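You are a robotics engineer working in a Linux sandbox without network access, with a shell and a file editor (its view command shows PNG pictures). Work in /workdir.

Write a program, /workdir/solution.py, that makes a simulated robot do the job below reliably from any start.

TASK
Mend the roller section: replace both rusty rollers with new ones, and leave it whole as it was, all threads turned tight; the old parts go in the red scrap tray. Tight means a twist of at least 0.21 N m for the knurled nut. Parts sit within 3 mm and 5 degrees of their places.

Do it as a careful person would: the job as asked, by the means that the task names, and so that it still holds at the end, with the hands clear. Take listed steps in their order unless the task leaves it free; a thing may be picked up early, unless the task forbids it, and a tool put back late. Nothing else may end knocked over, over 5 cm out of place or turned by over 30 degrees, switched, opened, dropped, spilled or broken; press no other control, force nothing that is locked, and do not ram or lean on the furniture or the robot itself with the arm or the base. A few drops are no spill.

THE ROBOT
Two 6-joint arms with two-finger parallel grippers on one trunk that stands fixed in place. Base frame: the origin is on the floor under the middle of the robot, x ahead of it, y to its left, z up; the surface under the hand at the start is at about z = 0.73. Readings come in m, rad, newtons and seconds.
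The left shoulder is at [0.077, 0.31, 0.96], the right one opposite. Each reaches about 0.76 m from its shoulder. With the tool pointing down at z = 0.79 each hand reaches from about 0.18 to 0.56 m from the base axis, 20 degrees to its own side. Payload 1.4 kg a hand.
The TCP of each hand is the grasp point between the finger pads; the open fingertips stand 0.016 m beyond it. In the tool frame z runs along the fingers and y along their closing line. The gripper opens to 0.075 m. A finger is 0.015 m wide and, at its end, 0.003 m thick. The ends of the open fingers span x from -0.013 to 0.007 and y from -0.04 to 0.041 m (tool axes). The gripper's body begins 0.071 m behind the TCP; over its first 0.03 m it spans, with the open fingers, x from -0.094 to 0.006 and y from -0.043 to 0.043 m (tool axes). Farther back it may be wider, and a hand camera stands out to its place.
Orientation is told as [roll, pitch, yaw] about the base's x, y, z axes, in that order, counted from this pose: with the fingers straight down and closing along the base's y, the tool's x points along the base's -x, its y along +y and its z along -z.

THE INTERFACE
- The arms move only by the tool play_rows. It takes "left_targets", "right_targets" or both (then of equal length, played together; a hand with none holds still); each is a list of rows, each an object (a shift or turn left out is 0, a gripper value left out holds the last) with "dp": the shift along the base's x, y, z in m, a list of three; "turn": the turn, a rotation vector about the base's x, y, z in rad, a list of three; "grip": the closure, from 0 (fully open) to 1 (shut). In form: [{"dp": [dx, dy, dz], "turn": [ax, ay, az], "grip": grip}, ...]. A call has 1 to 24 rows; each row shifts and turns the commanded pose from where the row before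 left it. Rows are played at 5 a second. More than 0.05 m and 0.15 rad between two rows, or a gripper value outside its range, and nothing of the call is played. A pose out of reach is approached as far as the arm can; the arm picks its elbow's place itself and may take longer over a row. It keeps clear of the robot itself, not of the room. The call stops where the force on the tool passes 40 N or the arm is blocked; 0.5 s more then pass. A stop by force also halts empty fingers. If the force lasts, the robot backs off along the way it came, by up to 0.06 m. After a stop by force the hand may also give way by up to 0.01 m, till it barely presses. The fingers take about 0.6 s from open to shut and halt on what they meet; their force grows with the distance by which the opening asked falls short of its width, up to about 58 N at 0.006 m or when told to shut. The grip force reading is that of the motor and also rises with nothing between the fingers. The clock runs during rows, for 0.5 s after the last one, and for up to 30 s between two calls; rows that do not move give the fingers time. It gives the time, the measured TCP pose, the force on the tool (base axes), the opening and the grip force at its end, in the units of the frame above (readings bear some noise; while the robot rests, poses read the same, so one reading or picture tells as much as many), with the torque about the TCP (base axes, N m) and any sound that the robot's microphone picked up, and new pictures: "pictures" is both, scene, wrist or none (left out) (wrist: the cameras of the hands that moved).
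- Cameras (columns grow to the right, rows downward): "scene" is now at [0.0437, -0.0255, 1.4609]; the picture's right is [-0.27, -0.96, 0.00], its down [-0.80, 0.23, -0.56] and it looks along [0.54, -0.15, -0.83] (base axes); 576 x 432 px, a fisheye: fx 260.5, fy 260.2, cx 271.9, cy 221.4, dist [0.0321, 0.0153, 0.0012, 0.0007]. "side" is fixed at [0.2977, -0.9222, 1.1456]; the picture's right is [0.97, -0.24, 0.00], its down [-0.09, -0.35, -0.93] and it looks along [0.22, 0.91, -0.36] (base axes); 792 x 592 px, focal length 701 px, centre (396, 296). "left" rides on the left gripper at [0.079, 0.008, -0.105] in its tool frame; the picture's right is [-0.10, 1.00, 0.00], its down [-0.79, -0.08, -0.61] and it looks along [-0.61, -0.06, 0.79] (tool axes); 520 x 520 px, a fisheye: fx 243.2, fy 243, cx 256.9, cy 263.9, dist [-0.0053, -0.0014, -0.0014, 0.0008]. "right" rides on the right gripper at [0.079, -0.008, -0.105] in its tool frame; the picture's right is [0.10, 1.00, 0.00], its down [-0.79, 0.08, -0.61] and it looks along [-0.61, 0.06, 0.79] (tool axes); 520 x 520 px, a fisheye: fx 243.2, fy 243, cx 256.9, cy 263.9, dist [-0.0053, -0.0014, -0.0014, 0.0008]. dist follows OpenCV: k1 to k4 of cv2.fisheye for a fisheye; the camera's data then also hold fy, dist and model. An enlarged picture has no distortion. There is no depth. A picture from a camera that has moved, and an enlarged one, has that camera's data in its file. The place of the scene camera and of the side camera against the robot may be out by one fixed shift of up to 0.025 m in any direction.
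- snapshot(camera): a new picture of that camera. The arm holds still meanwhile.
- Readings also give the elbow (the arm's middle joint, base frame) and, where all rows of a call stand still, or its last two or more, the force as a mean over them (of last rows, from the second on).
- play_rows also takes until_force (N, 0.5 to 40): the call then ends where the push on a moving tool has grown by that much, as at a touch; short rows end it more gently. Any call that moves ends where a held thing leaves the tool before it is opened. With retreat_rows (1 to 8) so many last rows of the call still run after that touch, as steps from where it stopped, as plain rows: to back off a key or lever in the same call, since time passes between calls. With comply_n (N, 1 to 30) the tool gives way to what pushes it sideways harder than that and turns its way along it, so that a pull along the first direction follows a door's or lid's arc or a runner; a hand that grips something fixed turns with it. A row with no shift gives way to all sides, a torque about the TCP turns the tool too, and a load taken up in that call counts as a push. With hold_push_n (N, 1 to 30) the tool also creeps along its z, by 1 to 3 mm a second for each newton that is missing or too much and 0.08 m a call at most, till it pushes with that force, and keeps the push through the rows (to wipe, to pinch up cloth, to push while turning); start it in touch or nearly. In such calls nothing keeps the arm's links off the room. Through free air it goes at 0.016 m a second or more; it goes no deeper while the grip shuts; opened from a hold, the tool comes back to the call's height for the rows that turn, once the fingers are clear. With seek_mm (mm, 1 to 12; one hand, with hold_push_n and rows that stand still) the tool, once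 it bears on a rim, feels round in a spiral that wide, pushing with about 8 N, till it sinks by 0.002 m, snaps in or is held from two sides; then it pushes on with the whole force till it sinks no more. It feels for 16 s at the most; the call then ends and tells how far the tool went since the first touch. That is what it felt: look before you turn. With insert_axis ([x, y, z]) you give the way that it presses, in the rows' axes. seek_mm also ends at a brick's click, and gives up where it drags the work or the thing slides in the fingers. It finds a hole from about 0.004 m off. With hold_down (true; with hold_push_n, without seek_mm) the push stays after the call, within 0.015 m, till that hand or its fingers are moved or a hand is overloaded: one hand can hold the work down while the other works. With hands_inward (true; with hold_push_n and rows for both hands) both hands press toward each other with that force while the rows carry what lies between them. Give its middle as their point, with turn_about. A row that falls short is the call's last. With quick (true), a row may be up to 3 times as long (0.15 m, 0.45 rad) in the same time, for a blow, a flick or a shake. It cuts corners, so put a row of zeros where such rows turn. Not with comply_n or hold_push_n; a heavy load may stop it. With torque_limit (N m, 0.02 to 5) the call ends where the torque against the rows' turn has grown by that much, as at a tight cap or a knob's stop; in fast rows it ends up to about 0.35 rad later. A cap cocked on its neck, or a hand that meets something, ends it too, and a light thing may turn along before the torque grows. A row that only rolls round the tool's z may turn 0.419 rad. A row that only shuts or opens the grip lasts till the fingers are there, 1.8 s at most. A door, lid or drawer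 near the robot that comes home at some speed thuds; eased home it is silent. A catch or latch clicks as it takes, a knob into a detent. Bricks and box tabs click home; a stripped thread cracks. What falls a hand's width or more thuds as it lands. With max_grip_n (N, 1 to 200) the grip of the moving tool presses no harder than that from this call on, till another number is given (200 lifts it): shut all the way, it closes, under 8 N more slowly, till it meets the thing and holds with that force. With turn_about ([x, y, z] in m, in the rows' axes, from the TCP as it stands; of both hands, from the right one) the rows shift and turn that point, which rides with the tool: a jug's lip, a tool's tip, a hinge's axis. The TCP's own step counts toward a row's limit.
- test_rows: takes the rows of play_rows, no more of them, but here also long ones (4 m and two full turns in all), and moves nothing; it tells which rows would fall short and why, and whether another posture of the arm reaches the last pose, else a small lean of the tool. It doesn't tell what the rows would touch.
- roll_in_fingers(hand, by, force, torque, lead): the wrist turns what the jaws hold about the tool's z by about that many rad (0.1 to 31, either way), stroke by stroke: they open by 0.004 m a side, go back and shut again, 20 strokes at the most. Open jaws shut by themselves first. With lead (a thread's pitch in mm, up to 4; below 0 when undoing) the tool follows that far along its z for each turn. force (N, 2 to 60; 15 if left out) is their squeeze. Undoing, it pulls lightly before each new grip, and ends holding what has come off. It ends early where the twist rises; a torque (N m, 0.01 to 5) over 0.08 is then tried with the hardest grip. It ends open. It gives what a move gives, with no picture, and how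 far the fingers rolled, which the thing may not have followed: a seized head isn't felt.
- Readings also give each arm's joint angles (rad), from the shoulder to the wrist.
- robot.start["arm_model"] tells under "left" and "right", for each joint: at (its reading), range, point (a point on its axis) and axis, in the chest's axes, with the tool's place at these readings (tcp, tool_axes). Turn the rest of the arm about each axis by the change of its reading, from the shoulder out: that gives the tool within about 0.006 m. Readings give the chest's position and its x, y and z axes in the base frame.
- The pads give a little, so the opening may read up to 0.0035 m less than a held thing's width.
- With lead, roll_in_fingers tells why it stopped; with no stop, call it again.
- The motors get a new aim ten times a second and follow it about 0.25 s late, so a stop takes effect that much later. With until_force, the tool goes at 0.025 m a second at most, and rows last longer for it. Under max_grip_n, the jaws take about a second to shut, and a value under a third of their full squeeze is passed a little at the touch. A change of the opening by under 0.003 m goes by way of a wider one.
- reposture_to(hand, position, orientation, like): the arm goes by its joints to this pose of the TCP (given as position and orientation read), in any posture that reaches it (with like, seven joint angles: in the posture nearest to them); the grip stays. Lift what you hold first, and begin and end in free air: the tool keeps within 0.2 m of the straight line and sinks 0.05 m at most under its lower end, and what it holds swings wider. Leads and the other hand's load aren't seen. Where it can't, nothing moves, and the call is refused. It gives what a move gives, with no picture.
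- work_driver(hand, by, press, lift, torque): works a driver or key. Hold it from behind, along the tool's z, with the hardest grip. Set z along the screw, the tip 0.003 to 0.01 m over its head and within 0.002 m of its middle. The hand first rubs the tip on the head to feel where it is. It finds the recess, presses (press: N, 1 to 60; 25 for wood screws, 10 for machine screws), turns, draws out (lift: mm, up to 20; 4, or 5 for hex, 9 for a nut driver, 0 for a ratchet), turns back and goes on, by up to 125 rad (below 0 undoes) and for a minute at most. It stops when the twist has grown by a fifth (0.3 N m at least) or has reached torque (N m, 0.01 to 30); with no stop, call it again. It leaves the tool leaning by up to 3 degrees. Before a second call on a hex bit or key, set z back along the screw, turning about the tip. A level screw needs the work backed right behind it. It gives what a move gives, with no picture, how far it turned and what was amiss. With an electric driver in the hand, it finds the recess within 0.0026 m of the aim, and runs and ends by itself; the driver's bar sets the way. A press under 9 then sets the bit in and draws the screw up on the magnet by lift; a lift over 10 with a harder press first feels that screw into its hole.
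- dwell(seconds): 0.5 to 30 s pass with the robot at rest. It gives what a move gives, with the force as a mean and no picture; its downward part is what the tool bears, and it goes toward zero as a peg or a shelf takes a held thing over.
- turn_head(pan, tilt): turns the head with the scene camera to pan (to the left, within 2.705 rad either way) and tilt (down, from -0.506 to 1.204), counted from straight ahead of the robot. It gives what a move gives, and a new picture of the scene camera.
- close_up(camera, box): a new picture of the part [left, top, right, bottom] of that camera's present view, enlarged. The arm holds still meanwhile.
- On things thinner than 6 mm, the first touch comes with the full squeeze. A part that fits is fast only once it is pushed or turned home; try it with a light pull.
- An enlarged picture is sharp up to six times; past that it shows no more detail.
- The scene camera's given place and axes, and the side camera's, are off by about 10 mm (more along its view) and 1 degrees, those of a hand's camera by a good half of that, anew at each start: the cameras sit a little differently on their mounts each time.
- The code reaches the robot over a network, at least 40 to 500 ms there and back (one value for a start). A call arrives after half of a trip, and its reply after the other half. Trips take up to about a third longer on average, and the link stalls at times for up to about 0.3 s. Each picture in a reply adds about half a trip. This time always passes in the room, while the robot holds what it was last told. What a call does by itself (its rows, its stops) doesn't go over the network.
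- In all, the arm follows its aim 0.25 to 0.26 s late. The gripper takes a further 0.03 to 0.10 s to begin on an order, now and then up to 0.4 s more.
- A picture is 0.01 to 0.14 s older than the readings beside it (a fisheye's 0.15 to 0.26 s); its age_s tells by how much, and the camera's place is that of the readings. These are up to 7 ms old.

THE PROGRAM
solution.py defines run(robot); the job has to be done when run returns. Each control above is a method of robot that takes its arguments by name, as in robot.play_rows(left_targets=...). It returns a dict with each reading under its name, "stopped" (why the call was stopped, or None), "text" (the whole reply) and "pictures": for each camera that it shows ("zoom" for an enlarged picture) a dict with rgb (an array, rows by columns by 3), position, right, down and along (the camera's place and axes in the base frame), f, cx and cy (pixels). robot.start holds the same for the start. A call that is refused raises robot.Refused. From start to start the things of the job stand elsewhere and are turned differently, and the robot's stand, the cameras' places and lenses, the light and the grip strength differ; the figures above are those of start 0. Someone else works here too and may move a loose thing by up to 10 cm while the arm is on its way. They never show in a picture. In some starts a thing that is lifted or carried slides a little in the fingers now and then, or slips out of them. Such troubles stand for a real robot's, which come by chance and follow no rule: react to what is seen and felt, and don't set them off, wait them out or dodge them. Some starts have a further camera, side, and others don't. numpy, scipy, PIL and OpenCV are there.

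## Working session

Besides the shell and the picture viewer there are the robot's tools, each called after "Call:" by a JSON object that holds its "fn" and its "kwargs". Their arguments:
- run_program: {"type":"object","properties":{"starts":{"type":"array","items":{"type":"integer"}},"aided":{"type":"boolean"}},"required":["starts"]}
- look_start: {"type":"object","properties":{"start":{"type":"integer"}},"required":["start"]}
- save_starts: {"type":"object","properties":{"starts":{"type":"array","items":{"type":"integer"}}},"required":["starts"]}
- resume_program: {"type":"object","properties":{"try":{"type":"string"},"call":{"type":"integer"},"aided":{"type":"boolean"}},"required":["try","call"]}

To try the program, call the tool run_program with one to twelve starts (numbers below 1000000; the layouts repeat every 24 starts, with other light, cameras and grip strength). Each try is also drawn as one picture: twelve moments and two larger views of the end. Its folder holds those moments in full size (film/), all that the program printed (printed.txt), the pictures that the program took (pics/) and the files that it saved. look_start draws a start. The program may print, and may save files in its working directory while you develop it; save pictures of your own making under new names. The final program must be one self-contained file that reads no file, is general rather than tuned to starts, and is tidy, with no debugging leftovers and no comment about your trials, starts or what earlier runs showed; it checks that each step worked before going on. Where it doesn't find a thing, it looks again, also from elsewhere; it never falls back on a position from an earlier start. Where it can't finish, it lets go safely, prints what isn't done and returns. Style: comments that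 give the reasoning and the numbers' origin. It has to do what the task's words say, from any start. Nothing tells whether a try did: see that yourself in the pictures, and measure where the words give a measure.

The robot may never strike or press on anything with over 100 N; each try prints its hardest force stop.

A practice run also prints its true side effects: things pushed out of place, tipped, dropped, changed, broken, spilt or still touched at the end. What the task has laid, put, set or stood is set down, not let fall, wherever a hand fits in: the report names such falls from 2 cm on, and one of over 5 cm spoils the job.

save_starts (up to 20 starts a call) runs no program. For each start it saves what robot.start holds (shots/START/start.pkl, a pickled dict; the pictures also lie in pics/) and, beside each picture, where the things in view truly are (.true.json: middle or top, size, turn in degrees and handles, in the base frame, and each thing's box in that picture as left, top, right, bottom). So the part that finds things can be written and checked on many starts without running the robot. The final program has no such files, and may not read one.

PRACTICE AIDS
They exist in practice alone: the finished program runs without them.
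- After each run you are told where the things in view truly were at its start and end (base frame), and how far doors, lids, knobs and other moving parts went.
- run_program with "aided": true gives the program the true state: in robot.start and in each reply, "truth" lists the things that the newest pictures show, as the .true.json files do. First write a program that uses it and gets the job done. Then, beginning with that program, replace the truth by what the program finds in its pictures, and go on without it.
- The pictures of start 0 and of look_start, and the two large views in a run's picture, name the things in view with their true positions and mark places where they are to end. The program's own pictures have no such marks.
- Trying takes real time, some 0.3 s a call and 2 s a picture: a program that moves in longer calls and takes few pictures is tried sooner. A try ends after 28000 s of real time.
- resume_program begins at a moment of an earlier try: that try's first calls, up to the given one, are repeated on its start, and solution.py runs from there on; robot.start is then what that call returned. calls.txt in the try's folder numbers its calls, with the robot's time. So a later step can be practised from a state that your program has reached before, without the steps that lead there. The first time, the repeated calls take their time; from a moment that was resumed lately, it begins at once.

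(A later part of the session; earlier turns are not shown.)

```bash
cd /workdir; cat src/p50_plan.py src/p55_nut.py
```

```text
# The empty hand comes and goes along its own axis over this length, from where its camera sees the thing well.
BACK = pose((0, 0, -0.05))


def raised(T, height):
    return pose(height * Z) @ T


def reach_cost(arm, *ways):
    """How near the joints come to their ends in any of these like arrays of tool poses; infinite if too near."""
    room = np.min([arm.chain.room(arm.cal.postures(way.reshape(-1, 4, 4))) for way in ways], 0)
    # The margin leaves room for the dead bands and for a change of the calibration.
    return np.where(room.min(1) > 0.05, 3 * np.exp(-room / 0.15).sum(1), np.inf).reshape(ways[0].shape[:-2])


def crowding(width, obstacles, *ways):
    """How near the hand comes to the obstacles in any of these like arrays of tool poses."""
    gap = np.min([clearance(way.reshape(-1, 4, 4), hand_balls(width), obstacles) for way in ways], 0)
    return np.where(gap > 0.001, (0.003 / np.maximum(gap, 0.001)) ** 2, np.inf).reshape(ways[0].shape[:-2])


def strain(arm, poses, grip, obstacles, cost=0.0, batch=900):
    """Adds to `cost` how awkward each tool pose is, with the ways into it and out of it. In each row of poses the
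    most promising are tried against the obstacles, a batch at a time, only until one of them is clear."""
    slant = np.arccos(np.clip(-poses[..., 2, 2], -1, 1))
    cost = cost + slant ** 2 + reach_cost(arm, poses, raised(poses, grip.lift), poses @ BACK)
    rank = np.argsort(np.argsort(cost, -1), -1) // batch
    total = np.full(cost.shape, np.inf)
    for turn in range(8):
        tried = np.isfinite(cost) & (rank == turn) & np.isinf(total.min(-1, keepdims=True))
        some = poses[tried]
        total[tried] = cost[tried] + crowding(grip.opening, obstacles, some, raised(some, grip.lift), some @ BACK)
    return total


def best_holds(arm, grip, here, costs, there, obstacles):
    """For each pose `there`, the cost of the best hold that serves it and one of the poses `here`, which have
    their own `costs`, and the tool's pose at the latter."""
    here, costs = variants(grip, here, costs)
    poses = here @ grip.holds[:, None]
    travel = 0.1 * np.abs(arm.cal.postures(poses.reshape(-1, 4, 4)) - arm.q).sum(1).reshape(poses.shape[:2])
    cost = strain(arm, poses, grip, obstacles, grip.costs[:, None] + costs + travel, 14)
    poses, cost = poses[np.arange(len(poses)), cost.argmin(1)], cost.min(1)
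    kept = np.argsort(cost)[:max(8, 100000 // (len(there) * len(grip.alike)))]
    far = (there[:, None, None] @ grip.alike[:, None] @ grip.holds[kept]).reshape(len(there), -1, 4, 4)
    total = strain(arm, far, grip, obstacles, np.tile(cost[kept], len(grip.alike)), max(4, 1500 // len(there)))
    return total.min(1), poses[kept[total.argmin(1) % len(kept)]]


def variants(grip, poses, costs):
    """All the poses that come to the same as these, with their costs."""
    return (poses[:, None] @ grip.alike).reshape(-1, 4, 4), np.repeat(costs, len(grip.alike))


def misfit(thing, seat):
    """How far a part is from its seat, as a share of the 3 mm and 5 degrees allowed."""
    axis = 2 if thing.kind is NUT else 0
    angle = np.arcsin(min(1, np.linalg.norm(np.cross(thing.T[:3, axis], seat[:3, axis]))))
    return max(np.linalg.norm(thing.T[:3, 3] - seat[:3, 3]) / 0.003, np.degrees(angle) / 5)


def spots(thing, mat, obstacles, step, turn):
    """Poses in which a thing can lie on the free mat, `step` m and `turn` degrees apart, with a cost for each."""
    grip = thing.kind.grip
    every = max(1, round(step / mat.cell))
    places = mat.points[::every, ::every][mat.space[::every, ::every] > 0.02] + thing.kind.rest * Z
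    turns = np.radians(np.arange(-90, 90, turn)) if grip.span > 0.05 else [0.0]
    poses = np.concatenate([np.tile(turned(Z * (heading(thing.T[:3, 0]) + a)), (len(places), 1, 1)) for a in turns])
    poses[:, :3, 3] = np.tile(places, (len(turns), 1))
    centres = poses[:, None, :3, 3] + poses[:, None, :3, 0] * grip.balls[:, :1]
    room = (mat.room(centres) - grip.balls[:, 3]).min(1)
    poses, room = poses[room > 0.01], room[room > 0.01]
    room = np.minimum(room, clearance(poses, grip.balls, [b for b in obstacles if b is not ROOM], 0.06))
    poses, room = poses[room > 0.01], room[room > 0.01]
    return poses, (0.025 / room) ** 2


def tray_places(arms, tray, obstacles, first):
    """Poses for a roller on the tray's floor. For the `first`, the cost is that of the best place it leaves."""
    grip = ROLLER_GRIP
    poses = np.array([tray.T @ pose((x, y, 0.0235), rot(Z * yaw)) for x in (-0.013, 0, 0.013)
                      for y in np.linspace(-0.04, 0.04, 7) for yaw in (-0.15, 0, 0.15)])
    poses = poses[clearance(raised(poses, 0.004), grip.balls, obstacles) > 0.003]
    costs = 0.01 / clearance(raised(poses, 0.015), grip.balls, obstacles)
    if first:
        tools = (poses[:, None, None] @ grip.alike[:, None] @ grip.holds).reshape(len(poses), -1, 4, 4)
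        cost = np.min([strain(arm, tools, grip, obstacles, np.tile(grip.costs, len(grip.alike)), 25) for arm in arms], 0)
        place, _ = able = np.nonzero(np.isfinite(cost))
        for i, T in enumerate(poses):
            there = [Thing(OLD_ROLLER, T)]
            apart = (clearance(poses, grip.balls, there) > 0.008)[place]
            left = cost[able][apart] + crowding(grip.opening + 0.004, there, tools[able][apart])
            costs[i] += min(left.min(initial=np.inf), 30)
    return poses, costs - costs.min(initial=np.inf)


def turning(arm, centre, obstacles):
    """The best way for this arm to turn a nut on its stud: a merit, the hold, and the run of headings (rad)."""
    headings = heading(centre - arm.chain.base) + np.radians(np.arange(-150, 151, 5))
    nuts = np.array([pose(centre, rot(Z * a)) for a in headings])
    best = -np.inf, None, None
    for grasp, cost in zip(NUT_GRIP.holds, NUT_GRIP.costs):
        ways = nuts @ grasp, raised(nuts @ grasp, 0.024)
        good = reach_cost(arm, *ways) + crowding(NUT_GRIP.opening, obstacles, *ways) < 3.5
        edges = np.flatnonzero(np.diff(np.r_[0, good, 0])).reshape(-1, 2)
        for first, last in edges:
            merit = min(last - first - 1, 36) / 8 - cost
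            if last - first > 8 and merit > best[0]:
                best = merit, grasp, (headings[first], headings[last - 1])
    return best


def vantage(arm, point, swing, obstacles):
    """A tool pose from which the hand's camera looks at a point, turned by `swing` against the line from the
    shoulder; the nearest that is easy to reach."""
    toward = heading(point - arm.chain.base)
    poses, costs = [], []
    for back in np.arange(0, 0.5, 0.04):
        for height in (0.15, 0.19, 0.23):
            for lean in (0.0, 0.35):
                for share in (1.0, 0.5):
                    place = point * (1, 1, 0) - back * rot(Z * toward) @ X + (TABLE_Z + height) * Z
                    poses.append(pose(place, tool_axes(toward + share * swing, lean)))
                    # The camera looks 37 degrees ahead of the fingers; the best view lies just beyond them.
                    seen = unit(apply(inv(poses[-1] @ arm.cal.mount), point))
                    costs.append(6 * back + 8 * height + 2 * (1 - share) + 3 * np.sum((seen[:2] - (0, -0.1)) ** 2))
    poses = np.array(poses)
    cost = costs + reach_cost(arm, poses) + 100 * crowding(FULL_OPENING, obstacles, poses)
    return poses[cost.argmin()] if np.isfinite(cost.min()) else None


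def lifted(arm, q, rise):
    """A posture with the tool higher up; an outstretched arm can only rise if it also draws back."""
    T = arm.cal.tool(q)
    out = (T[:3, 3] - arm.chain.base) * (1, 1, 0)
    T[:3, 3] += rise * Z - unit(out) * np.clip(np.linalg.norm(out) - 0.38, 0, rise)
    return np.clip(arm.cal.postures(T[None])[0], *(arm.chain.limits + [[0.06], [-0.06]]))


def route(arm, goal, width, obstacles):
    """Postures, one for each row, that take the arm and its load to a posture: straight by its joints if that
    keeps clear of the obstacles, else over them."""
    balls = hand_balls(width)
    if arm.held:
        load = arm.held.kind.grip.balls
        balls = np.vstack([balls, np.column_stack([apply(arm.grasp, load[:, :3]), load[:, 3]])])

    best = -np.inf, None
    for rise in (0, 0.025, 0.05, 0.08, 0.12, 0.17):
        corners = [arm.q, lifted(arm, arm.q, rise), lifted(arm, goal, rise), goal] if rise else [arm.q, goal]
        postures = []
        for a, b in zip(corners, corners[1:]):
            # These steps keep the tool under about 0.2 m and 0.6 rad a second.
            count = 1 + int(np.max(np.abs(b - a) / (0.07, 0.07, 0.09, 0.11, 0.11, 0.12)))
            postures += [a + (b - a) * (i + 1) / count for i in range(count)]
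        poses = np.array([arm.tool] + [arm.cal.tool(q) for q in postures])
        gaps = clearance(poses, balls, obstacles)
        ends = [0.7 * gaps[i] + 0.3 * np.linalg.norm(poses[:, :3, 3] - poses[i, :3, 3], axis=1) for i in (0, -1)]
        spare = np.min((gaps - np.minimum(np.minimum(*ends), 0.022))[1:-1], initial=1)
        if spare > best[0]:
            best = spare, postures
        if spare >= 0:
            break
    return best[1]


# The studs are M8 with the standard pitch; a nut is free once it has risen by 7.5 mm.
THREAD_PITCH = 0.00125
THREAD_TURNS = 6
# Asked for this width, the fingers press the 30 mm knob with about 18 N.
KNOB_SQUEEZE = 0.0263


class Wrench:
    """Turns a nut about its stud, stroke by stroke, within a window of headings."""

    def __init__(self, arm, seat, grasp, window):
        self.arm, self.centre, self.grasp = arm, seat[:3, 3], grasp
        self.first, self.last = window
        self.middle = np.mean(window)
        self.rise = 0.0

    def tool(self, angle, rise):
        return pose(self.centre + rise * Z, rot(Z * angle)) @ self.grasp

    @property
    def angle(self):
        return self.middle + wrap(heading((self.arm.tool @ inv(self.grasp))[:3, 0]) - self.middle)

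    def arc(self, end, rise, width, wait):
        """Gives the fingers `wait` rows to get to their width, then turns to a heading."""
        start = self.angle
        # A leaning hand swings the whole arm, so it takes smaller steps.
        step = 0.33 / (1 + 2.2 * np.arccos(-self.grasp[2, 2]))
        shares = np.linspace(0, 1, 2 + int(abs(end - start) / step))
        postures = [self.arm.cal.angles(self.tool(start + s * (end - start), self.rise + s * (rise - self.rise)))
                    for s in shares]
        self.arm.follow(postures[:1] * (wait - 1) + postures, 1, width, free=False, quick=True)
        self.rise = rise
        return (self.angle - start) / (2 * np.pi)

    def swing(self, end):
        self.arc(end, self.rise, NUT_GRIP.opening, 2)

    def stroke(self, end, turns, width):
        """Grips a nut that stands `turns` over its seat and turns it to a heading; returns the turns made."""
        self.rise = turns * THREAD_PITCH
        turns = np.clip(turns + (end - self.angle) / (2 * np.pi), 0, THREAD_TURNS)
        made = self.arc(end, turns * THREAD_PITCH, width, 3)
        if abs(self.arm.width - NUT_GRIP.size) > 0.003:
            raise Setback("the fingers lost the nut")
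        return made

    def comes_off(self):
        """A light pull; the hand stays up if the nut came along."""
        before = self.arm.tool
        self.arm.glide(raised(before, NUT_GRIP.lift), 0.03, free=False)
        if self.arm.tool[2, 3] - before[2, 3] > 0.7 * NUT_GRIP.lift:
            return True
        self.arm.glide(before, 0.08, free=False, rest=0)
        return False
```

```bash
cd /workdir; cat src/p60_job.py
```

```text
class GiveUp(Exception):
    """A step can't be done."""


class Bench:
    """What is known of the things on the table, and the looking that keeps it true."""

    MIDDLE, HALF = np.array([0.45, 0.08]), 0.7

    def __init__(self, robot):
        self.robot = robot
        self.arms = [Arm(robot, name) for name in ("right", "left")]
        self.out = list(self.arms)
        self.fixtures, self.things, self.reserved = [ROOM], [], {}
        self.frame, self.mat = None, None
        self.scene_fix = np.eye(4)

    def bodies(self, *without):
        return [b for b in self.fixtures + [t for t in self.things if not t.lost] if b not in without]

    def all_of(self, kind, seated=None):
        return [t for t in self.things if t.kind is kind and seated in (None, t.seated)]

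    def travel(self, arm, q, width=None):
        arm.follow(route(arm, q, max(arm.width, width or 0), self.bodies(arm.held)), width=width)

    def stow(self, arm):
        """Swings an arm out to its own side, where it is clear of the other one and of the scene camera's view."""
        if arm in self.out:
            yaw = np.sign(arm.chain.base[1]) * np.radians(75)
            self.travel(arm, arm.cal.angles(pose(arm.chain.base + rot(Z * yaw) @ (0.33, 0, 0.08), tool_axes(yaw, 0.26))))
            self.out.remove(arm)

    def go(self, arm, T, width=None):
        """Takes a tool to a pose over the table; only one arm is there at a time."""
        for other in self.arms:
            if other is not arm:
                self.stow(other)
        self.out = [arm]
        self.travel(arm, arm.cal.angles(T), width)

    def enlarged(self, whole, points):
        pixels = whole.project(points)
        corners = np.clip([pixels.min(0), pixels.max(0)], 0, np.array(whole.rgb.shape[1::-1]) - 1).astype(int)
        view = View(self.robot.close_up(camera="scene", box=corners.ravel().tolist())["pictures"]["zoom"])
        view.T = self.scene_fix @ view.T
        return view

    def scene(self):
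        """The whole table from the head, and enlarged views of its right, middle and left."""
        for arm in self.arms:
            self.stow(arm)
        whole = View(self.robot.turn_head(pan=0.1, tilt=1.0)["pictures"]["scene"])
        whole.T = self.scene_fix @ whole.T
        return [whole] + [self.enlarged(whole, [(x, y, TABLE_Z) for x in (0.15, 0.45, 0.8) for y in ys])
                          for ys in ((-0.65, -0.15), (-0.25, 0.3), (0.2, 0.8))]

    def find_section(self, views):
        """Finds the section by its yellow bars. That it stands level on the table also corrects the scene camera."""
        score, F = TopView(views, TABLE_Z + 0.06, self.MIDDLE, self.HALF).matches(FRAME_PATTERN, HALF_TURN, 1)[0]
        F[2, 3] = TABLE_Z
        if F[:3, 0] @ F[:3, 3] < TABLE_Z * F[2, 0]:
            F = F @ turned(Z * np.pi)
        view = self.enlarged(views[0], apply(F, [(u, v, 0.03) for u in (-0.16, 0.16) for v in (-0.22, 0.22)]))
        fixed = [Body(frame_solids(), F)] + [Thing(BAR, F @ seat, True) for seat in BAR_SEATS]
        motion, share, _ = fit(view, fixed, [], F[:3, 3], spread((0.012, 0.012, 0.015), (1, 1, 2)))
        F = motion @ F
        rust = [colour_share(view, Thing(OLD_ROLLER, F @ seat), []) for seat in ROLLER_SEATS]
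        if score < 0.35 or share < 0.4 or sorted(rust)[2] < 0.3:
            raise Setback("the roller section was not found")
        parts = [Thing(OLD_ROLLER if r >= sorted(rust)[2] else NEW_ROLLER, F @ seat, True)
                 for r, seat in zip(rust, ROLLER_SEATS)]
        parts += [Thing(kind, F @ seat, True) for kind, seats in ((BAR, BAR_SEATS), (NUT, NUT_SEATS)) for seat in seats]
        frame = Body(frame_solids(), F)
        motion = fit(view, [frame, *parts], [], F[:3, 3], spread(0.005, 1), np.zeros(6))[0]
        F = motion @ F
        level = moved(np.eye(4), np.r_[0, 0, 0, np.cross(F[:3, 2], Z)], view.T[:3, 3])
        level = raised(level, TABLE_Z - apply(level, F[:3, 3])[2])
        for body in (frame, *parts):
            body.T = level @ motion @ body.T
        for each in views:
            each.T = level @ each.T
        self.scene_fix, self.frame = level @ self.scene_fix, frame
        self.fixtures.append(frame)
        self.things += parts

    def survey(self):
        views = self.scene()
        self.find_section(views)
        self.mat = Mat(views, self.MIDDLE, self.HALF)
        # The leaflet stands behind the section and faces the robot; it is only an obstacle.
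        top = TopView(views, TABLE_Z, apply(self.frame.T, (0.18, 0, 0)), 0.4, self.bodies(ROOM))
        score, T = top.matches(LEAFLET_PATTERN, heading(self.frame.T[:3, 0]) + np.radians(np.arange(-24, 25, 3)), 1)[0]
        if score > 0.3:
            self.fixtures.append(Body(leaflet_solids(), T))
        loose = [Thing(kind, self.frame.T, lost=True) for kind in (TRAY, CRADLE, NEW_ROLLER, NEW_ROLLER)]
        self.things += loose
        # Spares and their cradle may cover each other, so what was missed gets a second look.
        for thing in 2 * loose:
            if thing.lost:
                self.spot(thing, views, self.MIDDLE, self.HALF)
        self.mat.survey(self.bodies(ROOM))

    def spot(self, thing, views, centre, half):
        """Hunts for a thing in these views; True if it was found. What it may lie in or on hides nothing."""
        beneath = [t for t in self.all_of(TRAY) + self.all_of(CRADLE) if t is not thing and not t.lost]
        known = self.bodies(ROOM, thing, *beneath) + [arm.body() for arm in self.out]
        T = hunt(views, thing.kind, known, beneath, centre, half, self.mat)
        if T is not None:
            thing.T, thing.lost = T, False
        return T is not None

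    def look(self, arm, mount=False):
        """A picture from a hand. The frame, where it shows, corrects the arm's calibration."""
        view = arm.look()
        if mount and not arm.learn_mount(view):
            raise Setback("the fingers were not seen")
        seated = [t for t in self.things if t.seated]
        exact = [self.frame] + [t for t in seated if t.kind is BAR]
        view.placed = arm.learn_pose(view, exact, [t for t in seated if t not in exact], self.bodies(*exact, *seated, ROOM))
        return view

    def look_at(self, arm, point, swing, mount=False):
        T = vantage(arm, point, swing, self.bodies())
        if T is None:
            raise Setback("there is no place to look from")
        self.go(arm, T, FULL_OPENING)
        return self.look(arm, mount)

    def calibrate(self, arm):
        """Views of the section from three sides tell the arm's errors apart, and may show what it hid before."""
        for swing in (0.0, 0.9, -0.9):
            view = self.look_at(arm, self.frame.T[:3, 3], swing, swing == 0)
            if not view.placed:
                raise Setback(f"the {arm.name} hand's camera did not find the section")
            for thing in self.things:
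                if thing.lost and thing.kind is not CRADLE:
                    self.spot(thing, [view], self.frame.T[:3, 3], 0.35)

    def nearest_arm(self, point):
        return min(self.arms, key=lambda arm: np.linalg.norm(point - arm.chain.base))

    def locate(self, arm, thing):
        """Brings a loose thing's place up to date from where the hand is; it may have been moved by a hand's width."""
        view = self.look(arm)
        T = refine(view, thing, [arm.body(), *self.bodies(thing, ROOM)])
        if T is not None:
            thing.T = T
        elif not self.spot(thing, [view], thing.T[:3, 3], 0.28):
            thing.lost = True
            raise Setback(f"the {thing.kind.name} is not where it was")

    def search(self, thing):
        """Looks for a lost thing: around its last place, from the head, then all over the mat."""
        def found_near(point, swing):
            return self.spot(thing, [self.look_at(self.nearest_arm(point), point, swing)], point, 0.35)

        if any(found_near(thing.T[:3, 3], swing) for swing in (0.0, 0.8, -0.8)):
            return
        if self.spot(thing, self.scene(), self.MIDDLE, self.HALF):
            return
        if not any(found_near(apply(self.frame.T, (u, v, 0)), 0.0) for v in (-0.4, -0.15, 0.15, 0.4) for u in (-0.15, 0.1)):
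            raise GiveUp(f"a {thing.kind.name} could not be found")

    def check_grasp(self, arm):
        """Measures how the held thing sits in the fingers."""
        thing, view = arm.held, self.look(arm)
        root = spread(*thing.kind.grip.slide, arm.tool)
        root[:3] += np.cross(root[3:].T, thing.T[:3, 3] - arm.tool[:3, 3]).T
        others = [arm.body(), *self.bodies(thing, ROOM)]
        for scale in (1, 2.5):
            T = refine(view, thing, others, scale * root)
            if T is not None:
                thing.T = T
                return arm.carry(thing)
        raise Setback(f"the {thing.kind.name} does not show in the fingers as it should")


class Job(Bench):
    """The moves of the repair."""

    def attempt(self, step, *args):
        """Does a step, with new tries after setbacks."""
        for _ in range(8):
            try:
                return step(*args)
            except Setback as setback:
                reason = setback
                self.recover()
        raise GiveUp(reason)

    def recover(self):
        """Brings the working hand into free air, with its load if it still has it."""
        for arm in self.out:
            if arm.held and arm.width < arm.held.kind.grip.size - 0.005:
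                arm.held.lost = True
                arm.carry(None)
            for _ in range(3):
                try:
                    if not arm.held:
                        arm.set_width(min(FULL_OPENING, max(arm.width + 0.02, 0.04)))
                    if arm.tool[2, 3] < TABLE_Z + 0.11 or not arm.aim_known:
                        arm.follow(route(arm, lifted(arm, arm.q, 0.05), arm.width, []) + arm.run_up(lifted(arm, arm.q, 0.05)))
                    break
                except Setback:
                    continue

    def reach(self, arm, thing, T):
        """Puts the open fingers around a thing at the tool pose T, which follows the thing if that is a little off."""
        grip, before = thing.kind.grip, thing.T
        self.go(arm, T @ BACK, grip.opening)
        if thing.seated:
            self.look(arm)
        else:
            self.locate(arm, thing)
        if miss(before, thing.T, grip.span) > 0.006:
            return False
        T = thing.T @ inv(before) @ T
        arm.settle(T @ BACK, 0.002, 0.03)
        arm.glide(T, 0.04)
        if miss(arm.tool, T, 0.03) > 0.005:
            raise Setback(f"the fingers did not get around the {thing.kind.name}")
        return True

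    def seize(self, arm, thing):
        grip = thing.kind.grip
        arm.set_width(0.0)
        # The pads give, so that a held thing reads up to 3.5 mm too thin.
        if not -0.004 < arm.width - grip.size < 0.005:
            raise Setback(f"the fingers did not close on the {thing.kind.name}")
        arm.carry(thing)
        thing.seated = False
        height = thing.T[2, 3]
        arm.glide(raised(arm.tool, grip.lift), 0.03, free=False)
        if thing.T[2, 3] - height < 0.6 * grip.lift:
            raise Setback(f"the {thing.kind.name} sticks")
        self.check_grasp(arm)

    def lower(self, arm, goals, costs, within):
        """Sets the held thing down at the best of some poses, aimed to `within` m; returns that pose."""
        thing, grip = arm.held, arm.held.kind.grip
        cost = strain(arm, goals @ inv(arm.grasp), grip, self.bodies(thing), costs)
        if not np.isfinite(cost.min()):
            return None
        goal = goals[cost.argmin()]
        above = raised(goal, grip.lift)
        self.go(arm, above @ inv(arm.grasp))
        for _ in range(4):
            self.check_grasp(arm)
            if miss(thing.T, above, grip.span) < within:
                break
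            arm.settle(above @ inv(arm.grasp), within, grip.span)
        arm.glide(raised(goal, -0.002) @ inv(arm.grasp), 0.025, free=False, rest=1)
        arm.glide(raised(goal, -0.002) @ inv(arm.grasp), 0.025, free=False, push=3.0)
        if thing.T[2, 3] - goal[2, 3] > 0.002 + within:
            raise Setback(f"the {thing.kind.name} did not go down into its place")
        return goal

    def let_go(self, arm, grip):
        arm.carry(None)
        arm.set_width(grip.opening)
        arm.glide(arm.tool @ BACK, 0.06)

    def places(self, thing, step, turn):
        """Free places on the mat for a thing; near ones are the cheaper."""
        kept_free = [body for owner, body in self.reserved.items() if owner is not thing]
        poses, costs = spots(thing, self.mat, self.bodies(thing) + kept_free, step, turn)
        costs += 5 * np.linalg.norm(poses[:, :3, 3] - thing.T[:3, 3], axis=1) + 0.5 * (1 - poses[:, :3, 0] @ thing.T[:3, 0])
        kept = np.argsort(costs)[:300]
        return poses[kept], costs[kept]

    def plan(self, thing, goals, costs):
        """The arm and the tool pose to take a thing with, and where that arm is to put it: at the goals if one arm
        can do it all, else at a stop from which either can take it on."""
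        grip, obstacles = thing.kind.grip, self.bodies(thing)
        thing.T = raised(thing.T, max(0, TABLE_Z + thing.kind.rest - thing.T[2, 3]))
        options = []
        for arm in self.arms:
            cost, tools = best_holds(arm, grip, thing.T[None], [0], goals, obstacles)
            cost += costs + (arm not in self.out)
            options.append((cost.min(), arm, tools[cost.argmin()], goals, costs))
        # A way that strains the arm badly is worse than a second pick, which counts as 6.
        if min(option[0] for option in options) > 12:
            stops, onward = self.places(thing, 0.04, 30)
            if grip is ROLLER_GRIP:
                empty = [self.frame.T @ seat for seat in ROLLER_SEATS if not self.filled(self.frame.T @ seat, thing)]
                stops, onward = np.array([*stops, *empty]), np.r_[onward, np.zeros(len(empty))]
            onward += 6 + np.min([best_holds(arm, grip, goals, costs, stops, obstacles)[0] for arm in self.arms], 0)
            for arm in self.arms:
                cost, tools = best_holds(arm, grip, thing.T[None], [0], stops, obstacles)
                options.append(((cost + onward).min(), arm, tools[(cost + onward).argmin()], stops, onward))
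        best = min(options, key=lambda option: option[0])
        if not np.isfinite(best[0]):
            raise Setback(f"no way was found to move the {thing.kind.name}")
        return best[1:]

    def filled(self, seat, but=None):
        return any(np.linalg.norm(t.T[:3, 3] - seat[:3, 3]) < 0.02 for t in self.things if t is not but and not t.lost)

    def move(self, thing, choose_goals, within):
        """Takes a thing to one of the poses that `choose_goals` gives with their costs."""
        grip = thing.kind.grip
        for _ in range(10):
            if thing.lost:
                self.search(thing)
            stops, costs = goals, _ = choose_goals(thing)
            arm = next((arm for arm in self.arms if arm.held is thing), None)
            if arm is None:
                arm, T, stops, costs = self.plan(thing, goals, costs)
                if not self.reach(arm, thing, T):
                    continue
                self.seize(arm, thing)
            final = stops is goals
            if self.lower(arm, *variants(grip, stops, costs), within if final else 0.002) is None:
                final = False
                if self.lower(arm, *variants(grip, *self.places(thing, 0.03, 30)), 0.004) is None:
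                    raise Setback(f"there is no place to set the {thing.kind.name} down")
            self.let_go(arm, grip)
            self.locate(arm, thing)
            if final:
                return
        raise Setback(f"the {thing.kind.name} did not get to its place")

    def reserve(self, thing):
        """Keeps a place free for a long thing, lest small ones are parked in the middle of it."""
        poses, costs = self.places(thing, 0.015, 15)
        others = self.bodies(thing, *self.all_of(NUT))
        costs += np.min([best_holds(arm, thing.kind.grip, thing.T[None], [0], poses, others)[0] for arm in self.arms], 0)
        self.reserved[thing] = thing.at(poses[costs.argmin()])

    def park(self, thing):
        self.move(thing, lambda t: self.places(t, 0.015, 15), 0.004)
        self.reserved.pop(thing, None)

    def scrap(self, roller, first):
        tray = self.all_of(TRAY)[0]
        if tray.lost:
            self.search(tray)
        self.look_at(self.nearest_arm(tray.T[:3, 3]), tray.T[:3, 3], 0.0)
        for thing in (tray, *[t for t in self.all_of(OLD_ROLLER, False) if t is not roller]):
            self.locate(self.out[0], thing)

        poses, costs = tray_places(self.arms, tray, self.bodies(roller), first)
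        self.move(roller, lambda thing: (poses, costs), 0.004)

    def seat(self, thing, seat, within):
        """Puts a part in its place in the section and makes sure that it sits there."""
        self.move(thing, lambda t: (seat[None], np.zeros(1)), within)
        if misfit(thing, seat) > 1:
            raise Setback(f"the {thing.kind.name} does not sit right")
        thing.seated = True
        if thing.kind is BAR:
            thing.T = seat

    def turning(self, seat, nut):
        options = [(*turning(arm, seat[:3, 3], self.bodies(nut)), arm) for arm in self.arms]
        merit, grasp, window, arm = max(options, key=lambda option: option[0] + (option[3] in self.out))
        if grasp is None:
            raise GiveUp("a nut is out of reach")
        return Wrench(arm, seat, grasp, window)

    def unscrew(self, nut, seat):
        wrench = self.turning(seat, nut)
        arm = wrench.arm
        self.reach(arm, nut, wrench.tool(wrench.middle, nut.T[2, 3] - seat[2, 3]))
        wrench.swing(wrench.first)
        turns = (nut.T[2, 3] - seat[2, 3]) / THREAD_PITCH
        while turns < 2.5 * THREAD_TURNS:
            turns += wrench.stroke(wrench.last, min(turns, THREAD_TURNS), KNOB_SQUEEZE)
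            nut.T = raised(seat, min(turns, THREAD_TURNS) * THREAD_PITCH)
            if turns > THREAD_TURNS and wrench.comes_off():
                nut.T, nut.seated = arm.tool @ inv(wrench.grasp), False
                arm.carry(nut)
                arm.set_width(0.0)
                return self.check_grasp(arm)
            wrench.swing(wrench.first)
        raise GiveUp("a nut does not come off")

    def screw_on(self, nut, seat):
        wrench = self.turning(seat, nut)
        arm = wrench.arm
        if nut.lost:
            self.search(nut)
        while arm.held is not nut:
            cost = strain(arm, nut.T @ NUT_GRIP.alike @ wrench.grasp, NUT_GRIP, self.bodies(nut))
            nut.T = nut.T @ NUT_GRIP.alike[cost.argmin()]
            if self.reach(arm, nut, nut.T @ wrench.grasp):
                self.seize(arm, nut)
        # The nearer to the window's end it goes on, the longer is the first stroke, which has to catch the thread.
        headings = np.linspace(wrench.last, wrench.middle, 6)
        starts = np.array([wrench.tool(a, THREAD_TURNS * THREAD_PITCH) for a in headings]) @ inv(wrench.grasp)
        if self.lower(arm, starts, 0.3 * np.arange(6), 0.0006) is None:
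            raise Setback("the nut can't be brought over its stud")
        arm.carry(None)
        turns = THREAD_TURNS
        while turns > -1:
            turns += wrench.stroke(wrench.first, max(turns, 0), KNOB_SQUEEZE)
            wrench.swing(wrench.last)
        wrench.swing(wrench.middle)
        nut.T, nut.seated = seat, True
        self.let_go(arm, NUT_GRIP)
        self.look(arm)

    def steps(self):
        """The repair as (what is to be done, step, arguments); the parts are known after the first step."""
        yield "find the parts", self.survey
        for arm in sorted(self.arms, key=lambda arm: -np.linalg.norm(self.frame.T[:3, 3] - arm.chain.base)):
            yield "measure the arms", self.calibrate, arm
        nuts, bars, olds = ([(t, t.T) for t in self.all_of(kind)] for kind in (NUT, BAR, OLD_ROLLER))
        for bar, _ in bars[::-1]:
            yield "find room for the bars", self.reserve, bar
        for nut, seat in nuts:
            yield "take the nuts off", self.unscrew, nut, seat
            yield "take the nuts off", self.park, nut
        for bar, _ in bars:
            yield "take the bars off", self.park, bar
        for old, _ in olds:
            yield "put the rusty rollers in the tray", self.scrap, old, old is olds[0][0]
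        for new, (_, seat) in zip(self.spares(), olds):
            yield "fit the new rollers", self.seat, new, seat, 0.0015
        for bar, seat in bars[::-1]:
            yield "put the bars back", self.seat, bar, seat, 0.0008
        for nut, seat in nuts[::-1]:
            yield "screw the nuts tight", self.screw_on, nut, seat
        for arm in self.arms:
            yield "clear the hands", self.stow, arm

    def spares(self):
        return self.all_of(NEW_ROLLER, False)


def run(robot):
    job = Job(robot)
    for task, *step in job.steps():
        try:
            job.attempt(*step)
        except GiveUp as reason:
            print(f"Not done: could not {task} ({reason}).")
            return
```

```bash
cd /workdir; cat dev/dw.py dev/x_log.py dev/mock.py dev/mk.sh; ls runs | tail -20
```

```text
# development helpers (not part of the solution)
import sys, pickle, json, glob, os, time
for _f in ['p10_geom','p20_fit','p15_parts','p17_grip','p25_find','p30_kin','p40_arm','p50_plan','p55_nut','p60_job']:
    _f='/workdir/src/%s.py'%_f
    if os.path.exists(_f): exec(compile(open(_f).read(),_f,'exec'))
np.set_printoptions(precision=2,suppress=True,linewidth=170)
def load(path):
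    d=json.load(open(path+'.json')); d['rgb']=cv2.imread(path+'.png')[:,:,::-1]; return d
def overlay(view,traced,others=(),scale=2,crop=None):
    im=cv2.resize(view.rgb[:,:,::-1].astype(np.uint8),None,fx=scale,fy=scale,interpolation=cv2.INTER_CUBIC)
    o=Outline(view,traced,others,np.zeros(3))
    if len(o):
      f,w=match(view,o,2)
      for p,ff,ww in zip(o.pixels,f,w):
        q=(p+0.5)*scale-0.5
        cv2.circle(im,(int(q[0]*16),int(q[1]*16)),14,(0,255,0) if ww>0.25 and abs(ff)<1 else (255,0,255),-1,cv2.LINE_AA,4)
    if crop: im=im[crop[1]*scale:crop[3]*scale,crop[0]*scale:crop[2]*scale]
    return im
def mm(t): return np.r_[t[:3]*1e3,np.degrees(t[3:])]
def grid(ims,n):
    h=max(i.shape[0] for i in ims); w=max(i.shape[1] for i in ims)
    ims=[cv2.copyMakeBorder(i,0,h-i.shape[0],0,w-i.shape[1],0) for i in ims]
    while len(ims)%n: ims.append(np.zeros_like(ims[0]))
    return np.vstack([np.hstack(ims[i:i+n]) for i in range(0,len(ims),n)])
def oldlog(run): return pickle.load(open(f'/workdir/runs/{run}/log.pkl','rb'))
def getview(e,c=None):
    p=dict(e['pics'][c] if c else list(e['pics'].values())[0]); p['rgb']=cv2.imdecode(p['rgb'],1); return View(p)
def gettool(r,h): return pose(r[h+'_position'],Rotation.from_euler('xyz',r[h+'_orientation']).as_matrix()@DOWN)
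def whole(F):
    B=[Body(frame_solids(),F)]
    for u in (-RAIL_U,RAIL_U):
        B+= [Body(bar_solids(),F@pose((u,0,0.059),rot(Z*np.pi/2))),Body(nut_solids(),F@pose((u,0,0.082)))]
    for i,v in enumerate(SLOT_V): B.append(Body(roller_solids(i%2==1),F@pose((0,v,AXLE_Z))))
    return B
def bgr(v): return v.rgb[:,:,::-1].astype(np.uint8).copy()
def truth_of(k):
    tt={}
    for f in glob.glob(f'/workdir/shots/{k%24}/pics/*.true.json'):
        d=json.load(open(f))
        for t in d if isinstance(d,list) else d['things']: tt[t['name'],tuple(t.get('centre',t.get('top',())))]=t
    return list(tt.values())
def true_world(tt):
    g=lambda n:[t for t in tt if t['name']==n]
    b=g('guide bar'); c=np.mean([t['centre'] for t in b],0); F=pose((c[0],c[1],0.73),rot(Z*np.radians(b[0]['yaw']+90)))
    P=lambda t,z=None:pose((*t.get('centre',t.get('top'))[:2],t['centre'][2] if z is None else z),rot(Z*np.radians(t['yaw']+90)))
    w=dict(F=F,spares=[P(t) for t in g('steel roller') if t['centre'][2]<0.77],tray=P(g('red scrap tray')[0],0.73),cradle=P(g('roller cradle')[0],0.73))
    w['leaflet']=P(g('leaflet')[0],0.73)@pose((-0.0965,0,0)) if g('leaflet') else None
    return w


import pickle
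np.set_printoptions(precision=2,suppress=True,linewidth=170)
OUT=open('out.txt','w')
LOG=[]
def P(*a): print('[%d]'%len(LOG),*a,file=OUT); OUT.flush()
def mm(t): return np.r_[t[:3]*1e3,np.degrees(t[3:])]
class Spy:
    def __init__(s,r): s._r=r; s.start=r.start; s.Refused=r.Refused; s.last=r.start; s.tag=''
    def __getattr__(s,name):
        def f(**k):
            r=getattr(s._r,name)(**k)
            if 'left_position' in r: s.last=r
            LOG.append(dict(n=len(LOG)+1,name=name,tag=s.tag,args=k,r={a:b for a,b in {**s.last,**r}.items() if a!='pictures'},pics={c:{a:(b if a!='rgb' else cv2.imencode('.png',b)[1]) for a,b in p.items()} for c,p in r.get('pictures',{}).items()}))
            return r
        return f
def TL(p,yaw,lean=0): return pose(p,tool_axes(np.radians(yaw),np.radians(lean)))
def whole(F):
    B=[Body(rails(),F)]
    for u in (-RAIL_U,RAIL_U):
        B+= [Body(bar(),F@pose((u,0,0.059))),Body(nut(),F@pose((u,0,0.068)))]
    for i,v in enumerate(ROLLER_V): B.append(Body(roller(i%2==1),F@pose((0,v,ROLLER_Z))))
    return B
def tr(r,name): return [(t['centre'],t['yaw'],t['tilt']) for t in r.get('truth',[]) if t['name']==name]
def run(robot):
    r=Spy(robot)
    try: main(r)
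    finally: pickle.dump(dict(start={a:b for a,b in robot.start.items() if a!='pictures'},log=LOG),open('log.pkl','wb'))
# kinematic stand-in for the robot, to test the planning only
exec(open('/workdir/dev/dw.py').read())
class Mock:
    def __init__(s,k):
        s.start=pickle.load(open(f'/workdir/shots/{k%24}/start.pkl','rb')); s.t=0; s.job=None; s.state={}; s.low=[]; s.calls=0
    def play_rows(s,quick=False,**k):
        n='left' if 'left_targets' in k else 'right'; arm=[a for a in s.job.arms if a.name==n][0]; rows=k[n+'_targets']; c=arm.chain
        T,w=s.state.get(n,(c.forward(c.at)[0],0.075)); Ts=[]; rep={'stopped':None}
        for r in rows:
            T=moved(T,np.r_[r['dp'],r['turn']]); Ts.append(T)
            if 'grip' in r: w=0.075*(1-r['grip'])
        s.t+=0.2*len(rows)+0.8; s.calls+=1
        q=c.backward(np.array(Ts))
        if c.room(q).min()<-0.012: print('   LIMIT',c.room(q).min(0))
        near=[t for t in s.job.things if t.kind.grip and not t.lost and clearance(T[None],np.array([[-0.003,0,0.005,0]]),[t])[0]<0.002]
        if arm.held: near=[arm.held]
        if near: w=max(w,near[0].kind.grip.size-0.001)
        g=clearance(np.array(Ts),hand_balls(w),s.job.bodies(*near)).min()
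        if g<-0.0015: print('   HAND TOUCH %.1f'%(g*1e3),s.tag)
        s.state[n]=T,w; e=Rotation.from_matrix(T[:3,:3]@DOWN).as_euler('xyz')
        rep.update({n+'_position':T[:3,3],n+'_orientation':e,n+'_joint angles':np.insert(q[-1],2,0),n+'_grip_width':w})
        return rep
class MJob(Job):
    def survey(s):
        w=s.w; F=w['F']
        if F[:2,0]@F[:2,3]<0: F=F@turned(Z*np.pi)
        s.frame=Body(frame_solids(),F); s.fixtures.append(s.frame)
        lf=w['leaflet']
        if lf is None or lf[:2,0]@F[:2,0]<0 or True: lf=F@pose(s.lf[:2]+(0,),rot(Z*np.radians(s.lf[2])))
        s.fixtures.append(Body(leaflet_solids(),lf))
        s.things=[Thing(OLD_ROLLER if i%2 else NEW_ROLLER,F@x,True) for i,x in enumerate(ROLLER_SEATS)]+[Thing(k,F@x,True) for k,xs in ((BAR,BAR_SEATS),(NUT,NUT_SEATS)) for x in xs]
        s.things+=[Thing(TRAY,w['tray']),Thing(CRADLE,w['cradle'])]+[Thing(NEW_ROLLER,T) for T in w['spares']]
        m=Mat.__new__(Mat); m.cell=0.7/160; st=np.arange(-0.7,0.7,m.cell); m.points=np.stack(np.broadcast_arrays(0.45+st,0.08+st[:,None],TABLE_Z),-1)
        L=apply(inv(F),m.points); free=(L[...,0]>-0.25)&(L[...,0]<0.3)&(L[...,1]>-0.55)&(L[...,1]<0.55)
        m.space=cv2.distanceTransform(free.astype(np.uint8),cv2.DIST_L2,5)*m.cell; s.mat=m
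        for a in s.arms: s.stow(a)
    def look(s,arm,mount=False):
        arm.cal.arrive(arm.q); s.robot.t+=0.5; s.pics+=1
        class V: placed=True
        return V
    def locate(s,arm,t): s.look(arm)
    def lower(s,arm,*a):
        g=Job.lower(s,arm,*a)
        if g is not None: arm.held.T=g
        return g
    def attempt(s,step,*a):
        try: return step(*a)
        except Setback as e: raise GiveUp(e)
    def check_grasp(s,arm): s.look(arm)
    def plan(s,thing,goals,costs):
        r=Job.plan(s,thing,goals,costs); H=inv(thing.T)@r[1]
        s.note+=' %s[%s off%.0f p%.0f t%.0f%s]'%(thing.kind.name[:3],r[0].name[0],H[0,3]*1e3,np.degrees(np.arcsin(r[1][:3,2]@thing.T[:3,0])),np.degrees(np.arcsin(r[1][2,1])),'' if r[2] is goals else ' VIA')
        return r
    def turning(s,seat,nut):
        w=Job.turning(s,seat,nut); s.note+=' turn[%s lean%.0f win%.0f]'%(w.arm.name[0],np.degrees(np.arccos(-w.grasp[2,2])),np.degrees(w.last-w.first)); return w
    def recover(s): print('   SETBACK',sys.exc_info()[1],s.robot.tag); Job.recover(s)
LF={4:(.183,.005,9),5:(.231,-.095,3),6:(.222,-.028,3),16:(.192,.115,3),18:(.185,-.055,-3),20:(.217,.02,0),21:(.24,-.007,0)}
def trial(k,jit=0):
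    r=Mock(k); j=MJob(r); r.job=j; j.w=true_world(truth_of(k)); j.note=''; j.pics=0
    if k in LF: j.lf=LF[k]
    elif j.w['leaflet'] is not None:
        F=j.w['F']; F=F if F[:2,0]@F[:2,3]>0 else F@turned(Z*np.pi); A=inv(F)@j.w['leaflet']; j.lf=(A[0,3],A[1,3],np.degrees(wrap(heading(A[:3,0]),np.pi)))
    else: j.lf=(0.18,0,0)
    for a in j.arms: a.lead[:]=0; a.cal.x[:]=0; a.STIFFNESS=a.STIFFNESS*1e6; a.LATE=a.LATE*0
    t=time.time()
    for task,*step in j.steps():
        r.tag=task
        try: j.attempt(*step)
        except GiveUp as e: print('   GIVEUP',task,e); break
        if step[0]==j.scrap: A=inv(j.all_of(TRAY)[0].T)@step[1].T; j.note+='{%.0f,%.0f,%.0f}'%(*A[:2,3]*1e3,np.degrees(wrap(heading(A[:3,0]),np.pi)))
        if step[0]==j.park: A=inv(j.frame.T)@step[1].T; j.note+='(%.0f,%.0f,%.0f)'%(*A[:2,3]*1e3,np.degrees(wrap(heading(A[:3,0]),np.pi)))
    print(k,'robot %.0fs calls %d pics %d cpu %.0fs'%(r.t,r.calls,j.pics,time.time()-t),j.note[:520],flush=True)
if __name__=='__main__':
    for k in map(int,sys.argv[1:]): trial(k)
#!/bin/bash
cd /workdir; cat dev/p10_geom.py dev/p20_fit.py dev/p15_parts.py dev/p30_kin.py dev/p40_arm.py dev/x_log.py "$@" > solution.py; date
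003_start0
004_start1
005_start1
006_start1
007_start1
008_start1
008_start17
009_start10
009_start13
009_start14
009_start16
009_start18
009_start19
009_start20
009_start21
009_start4
009_start5
009_start6
009_start7
```

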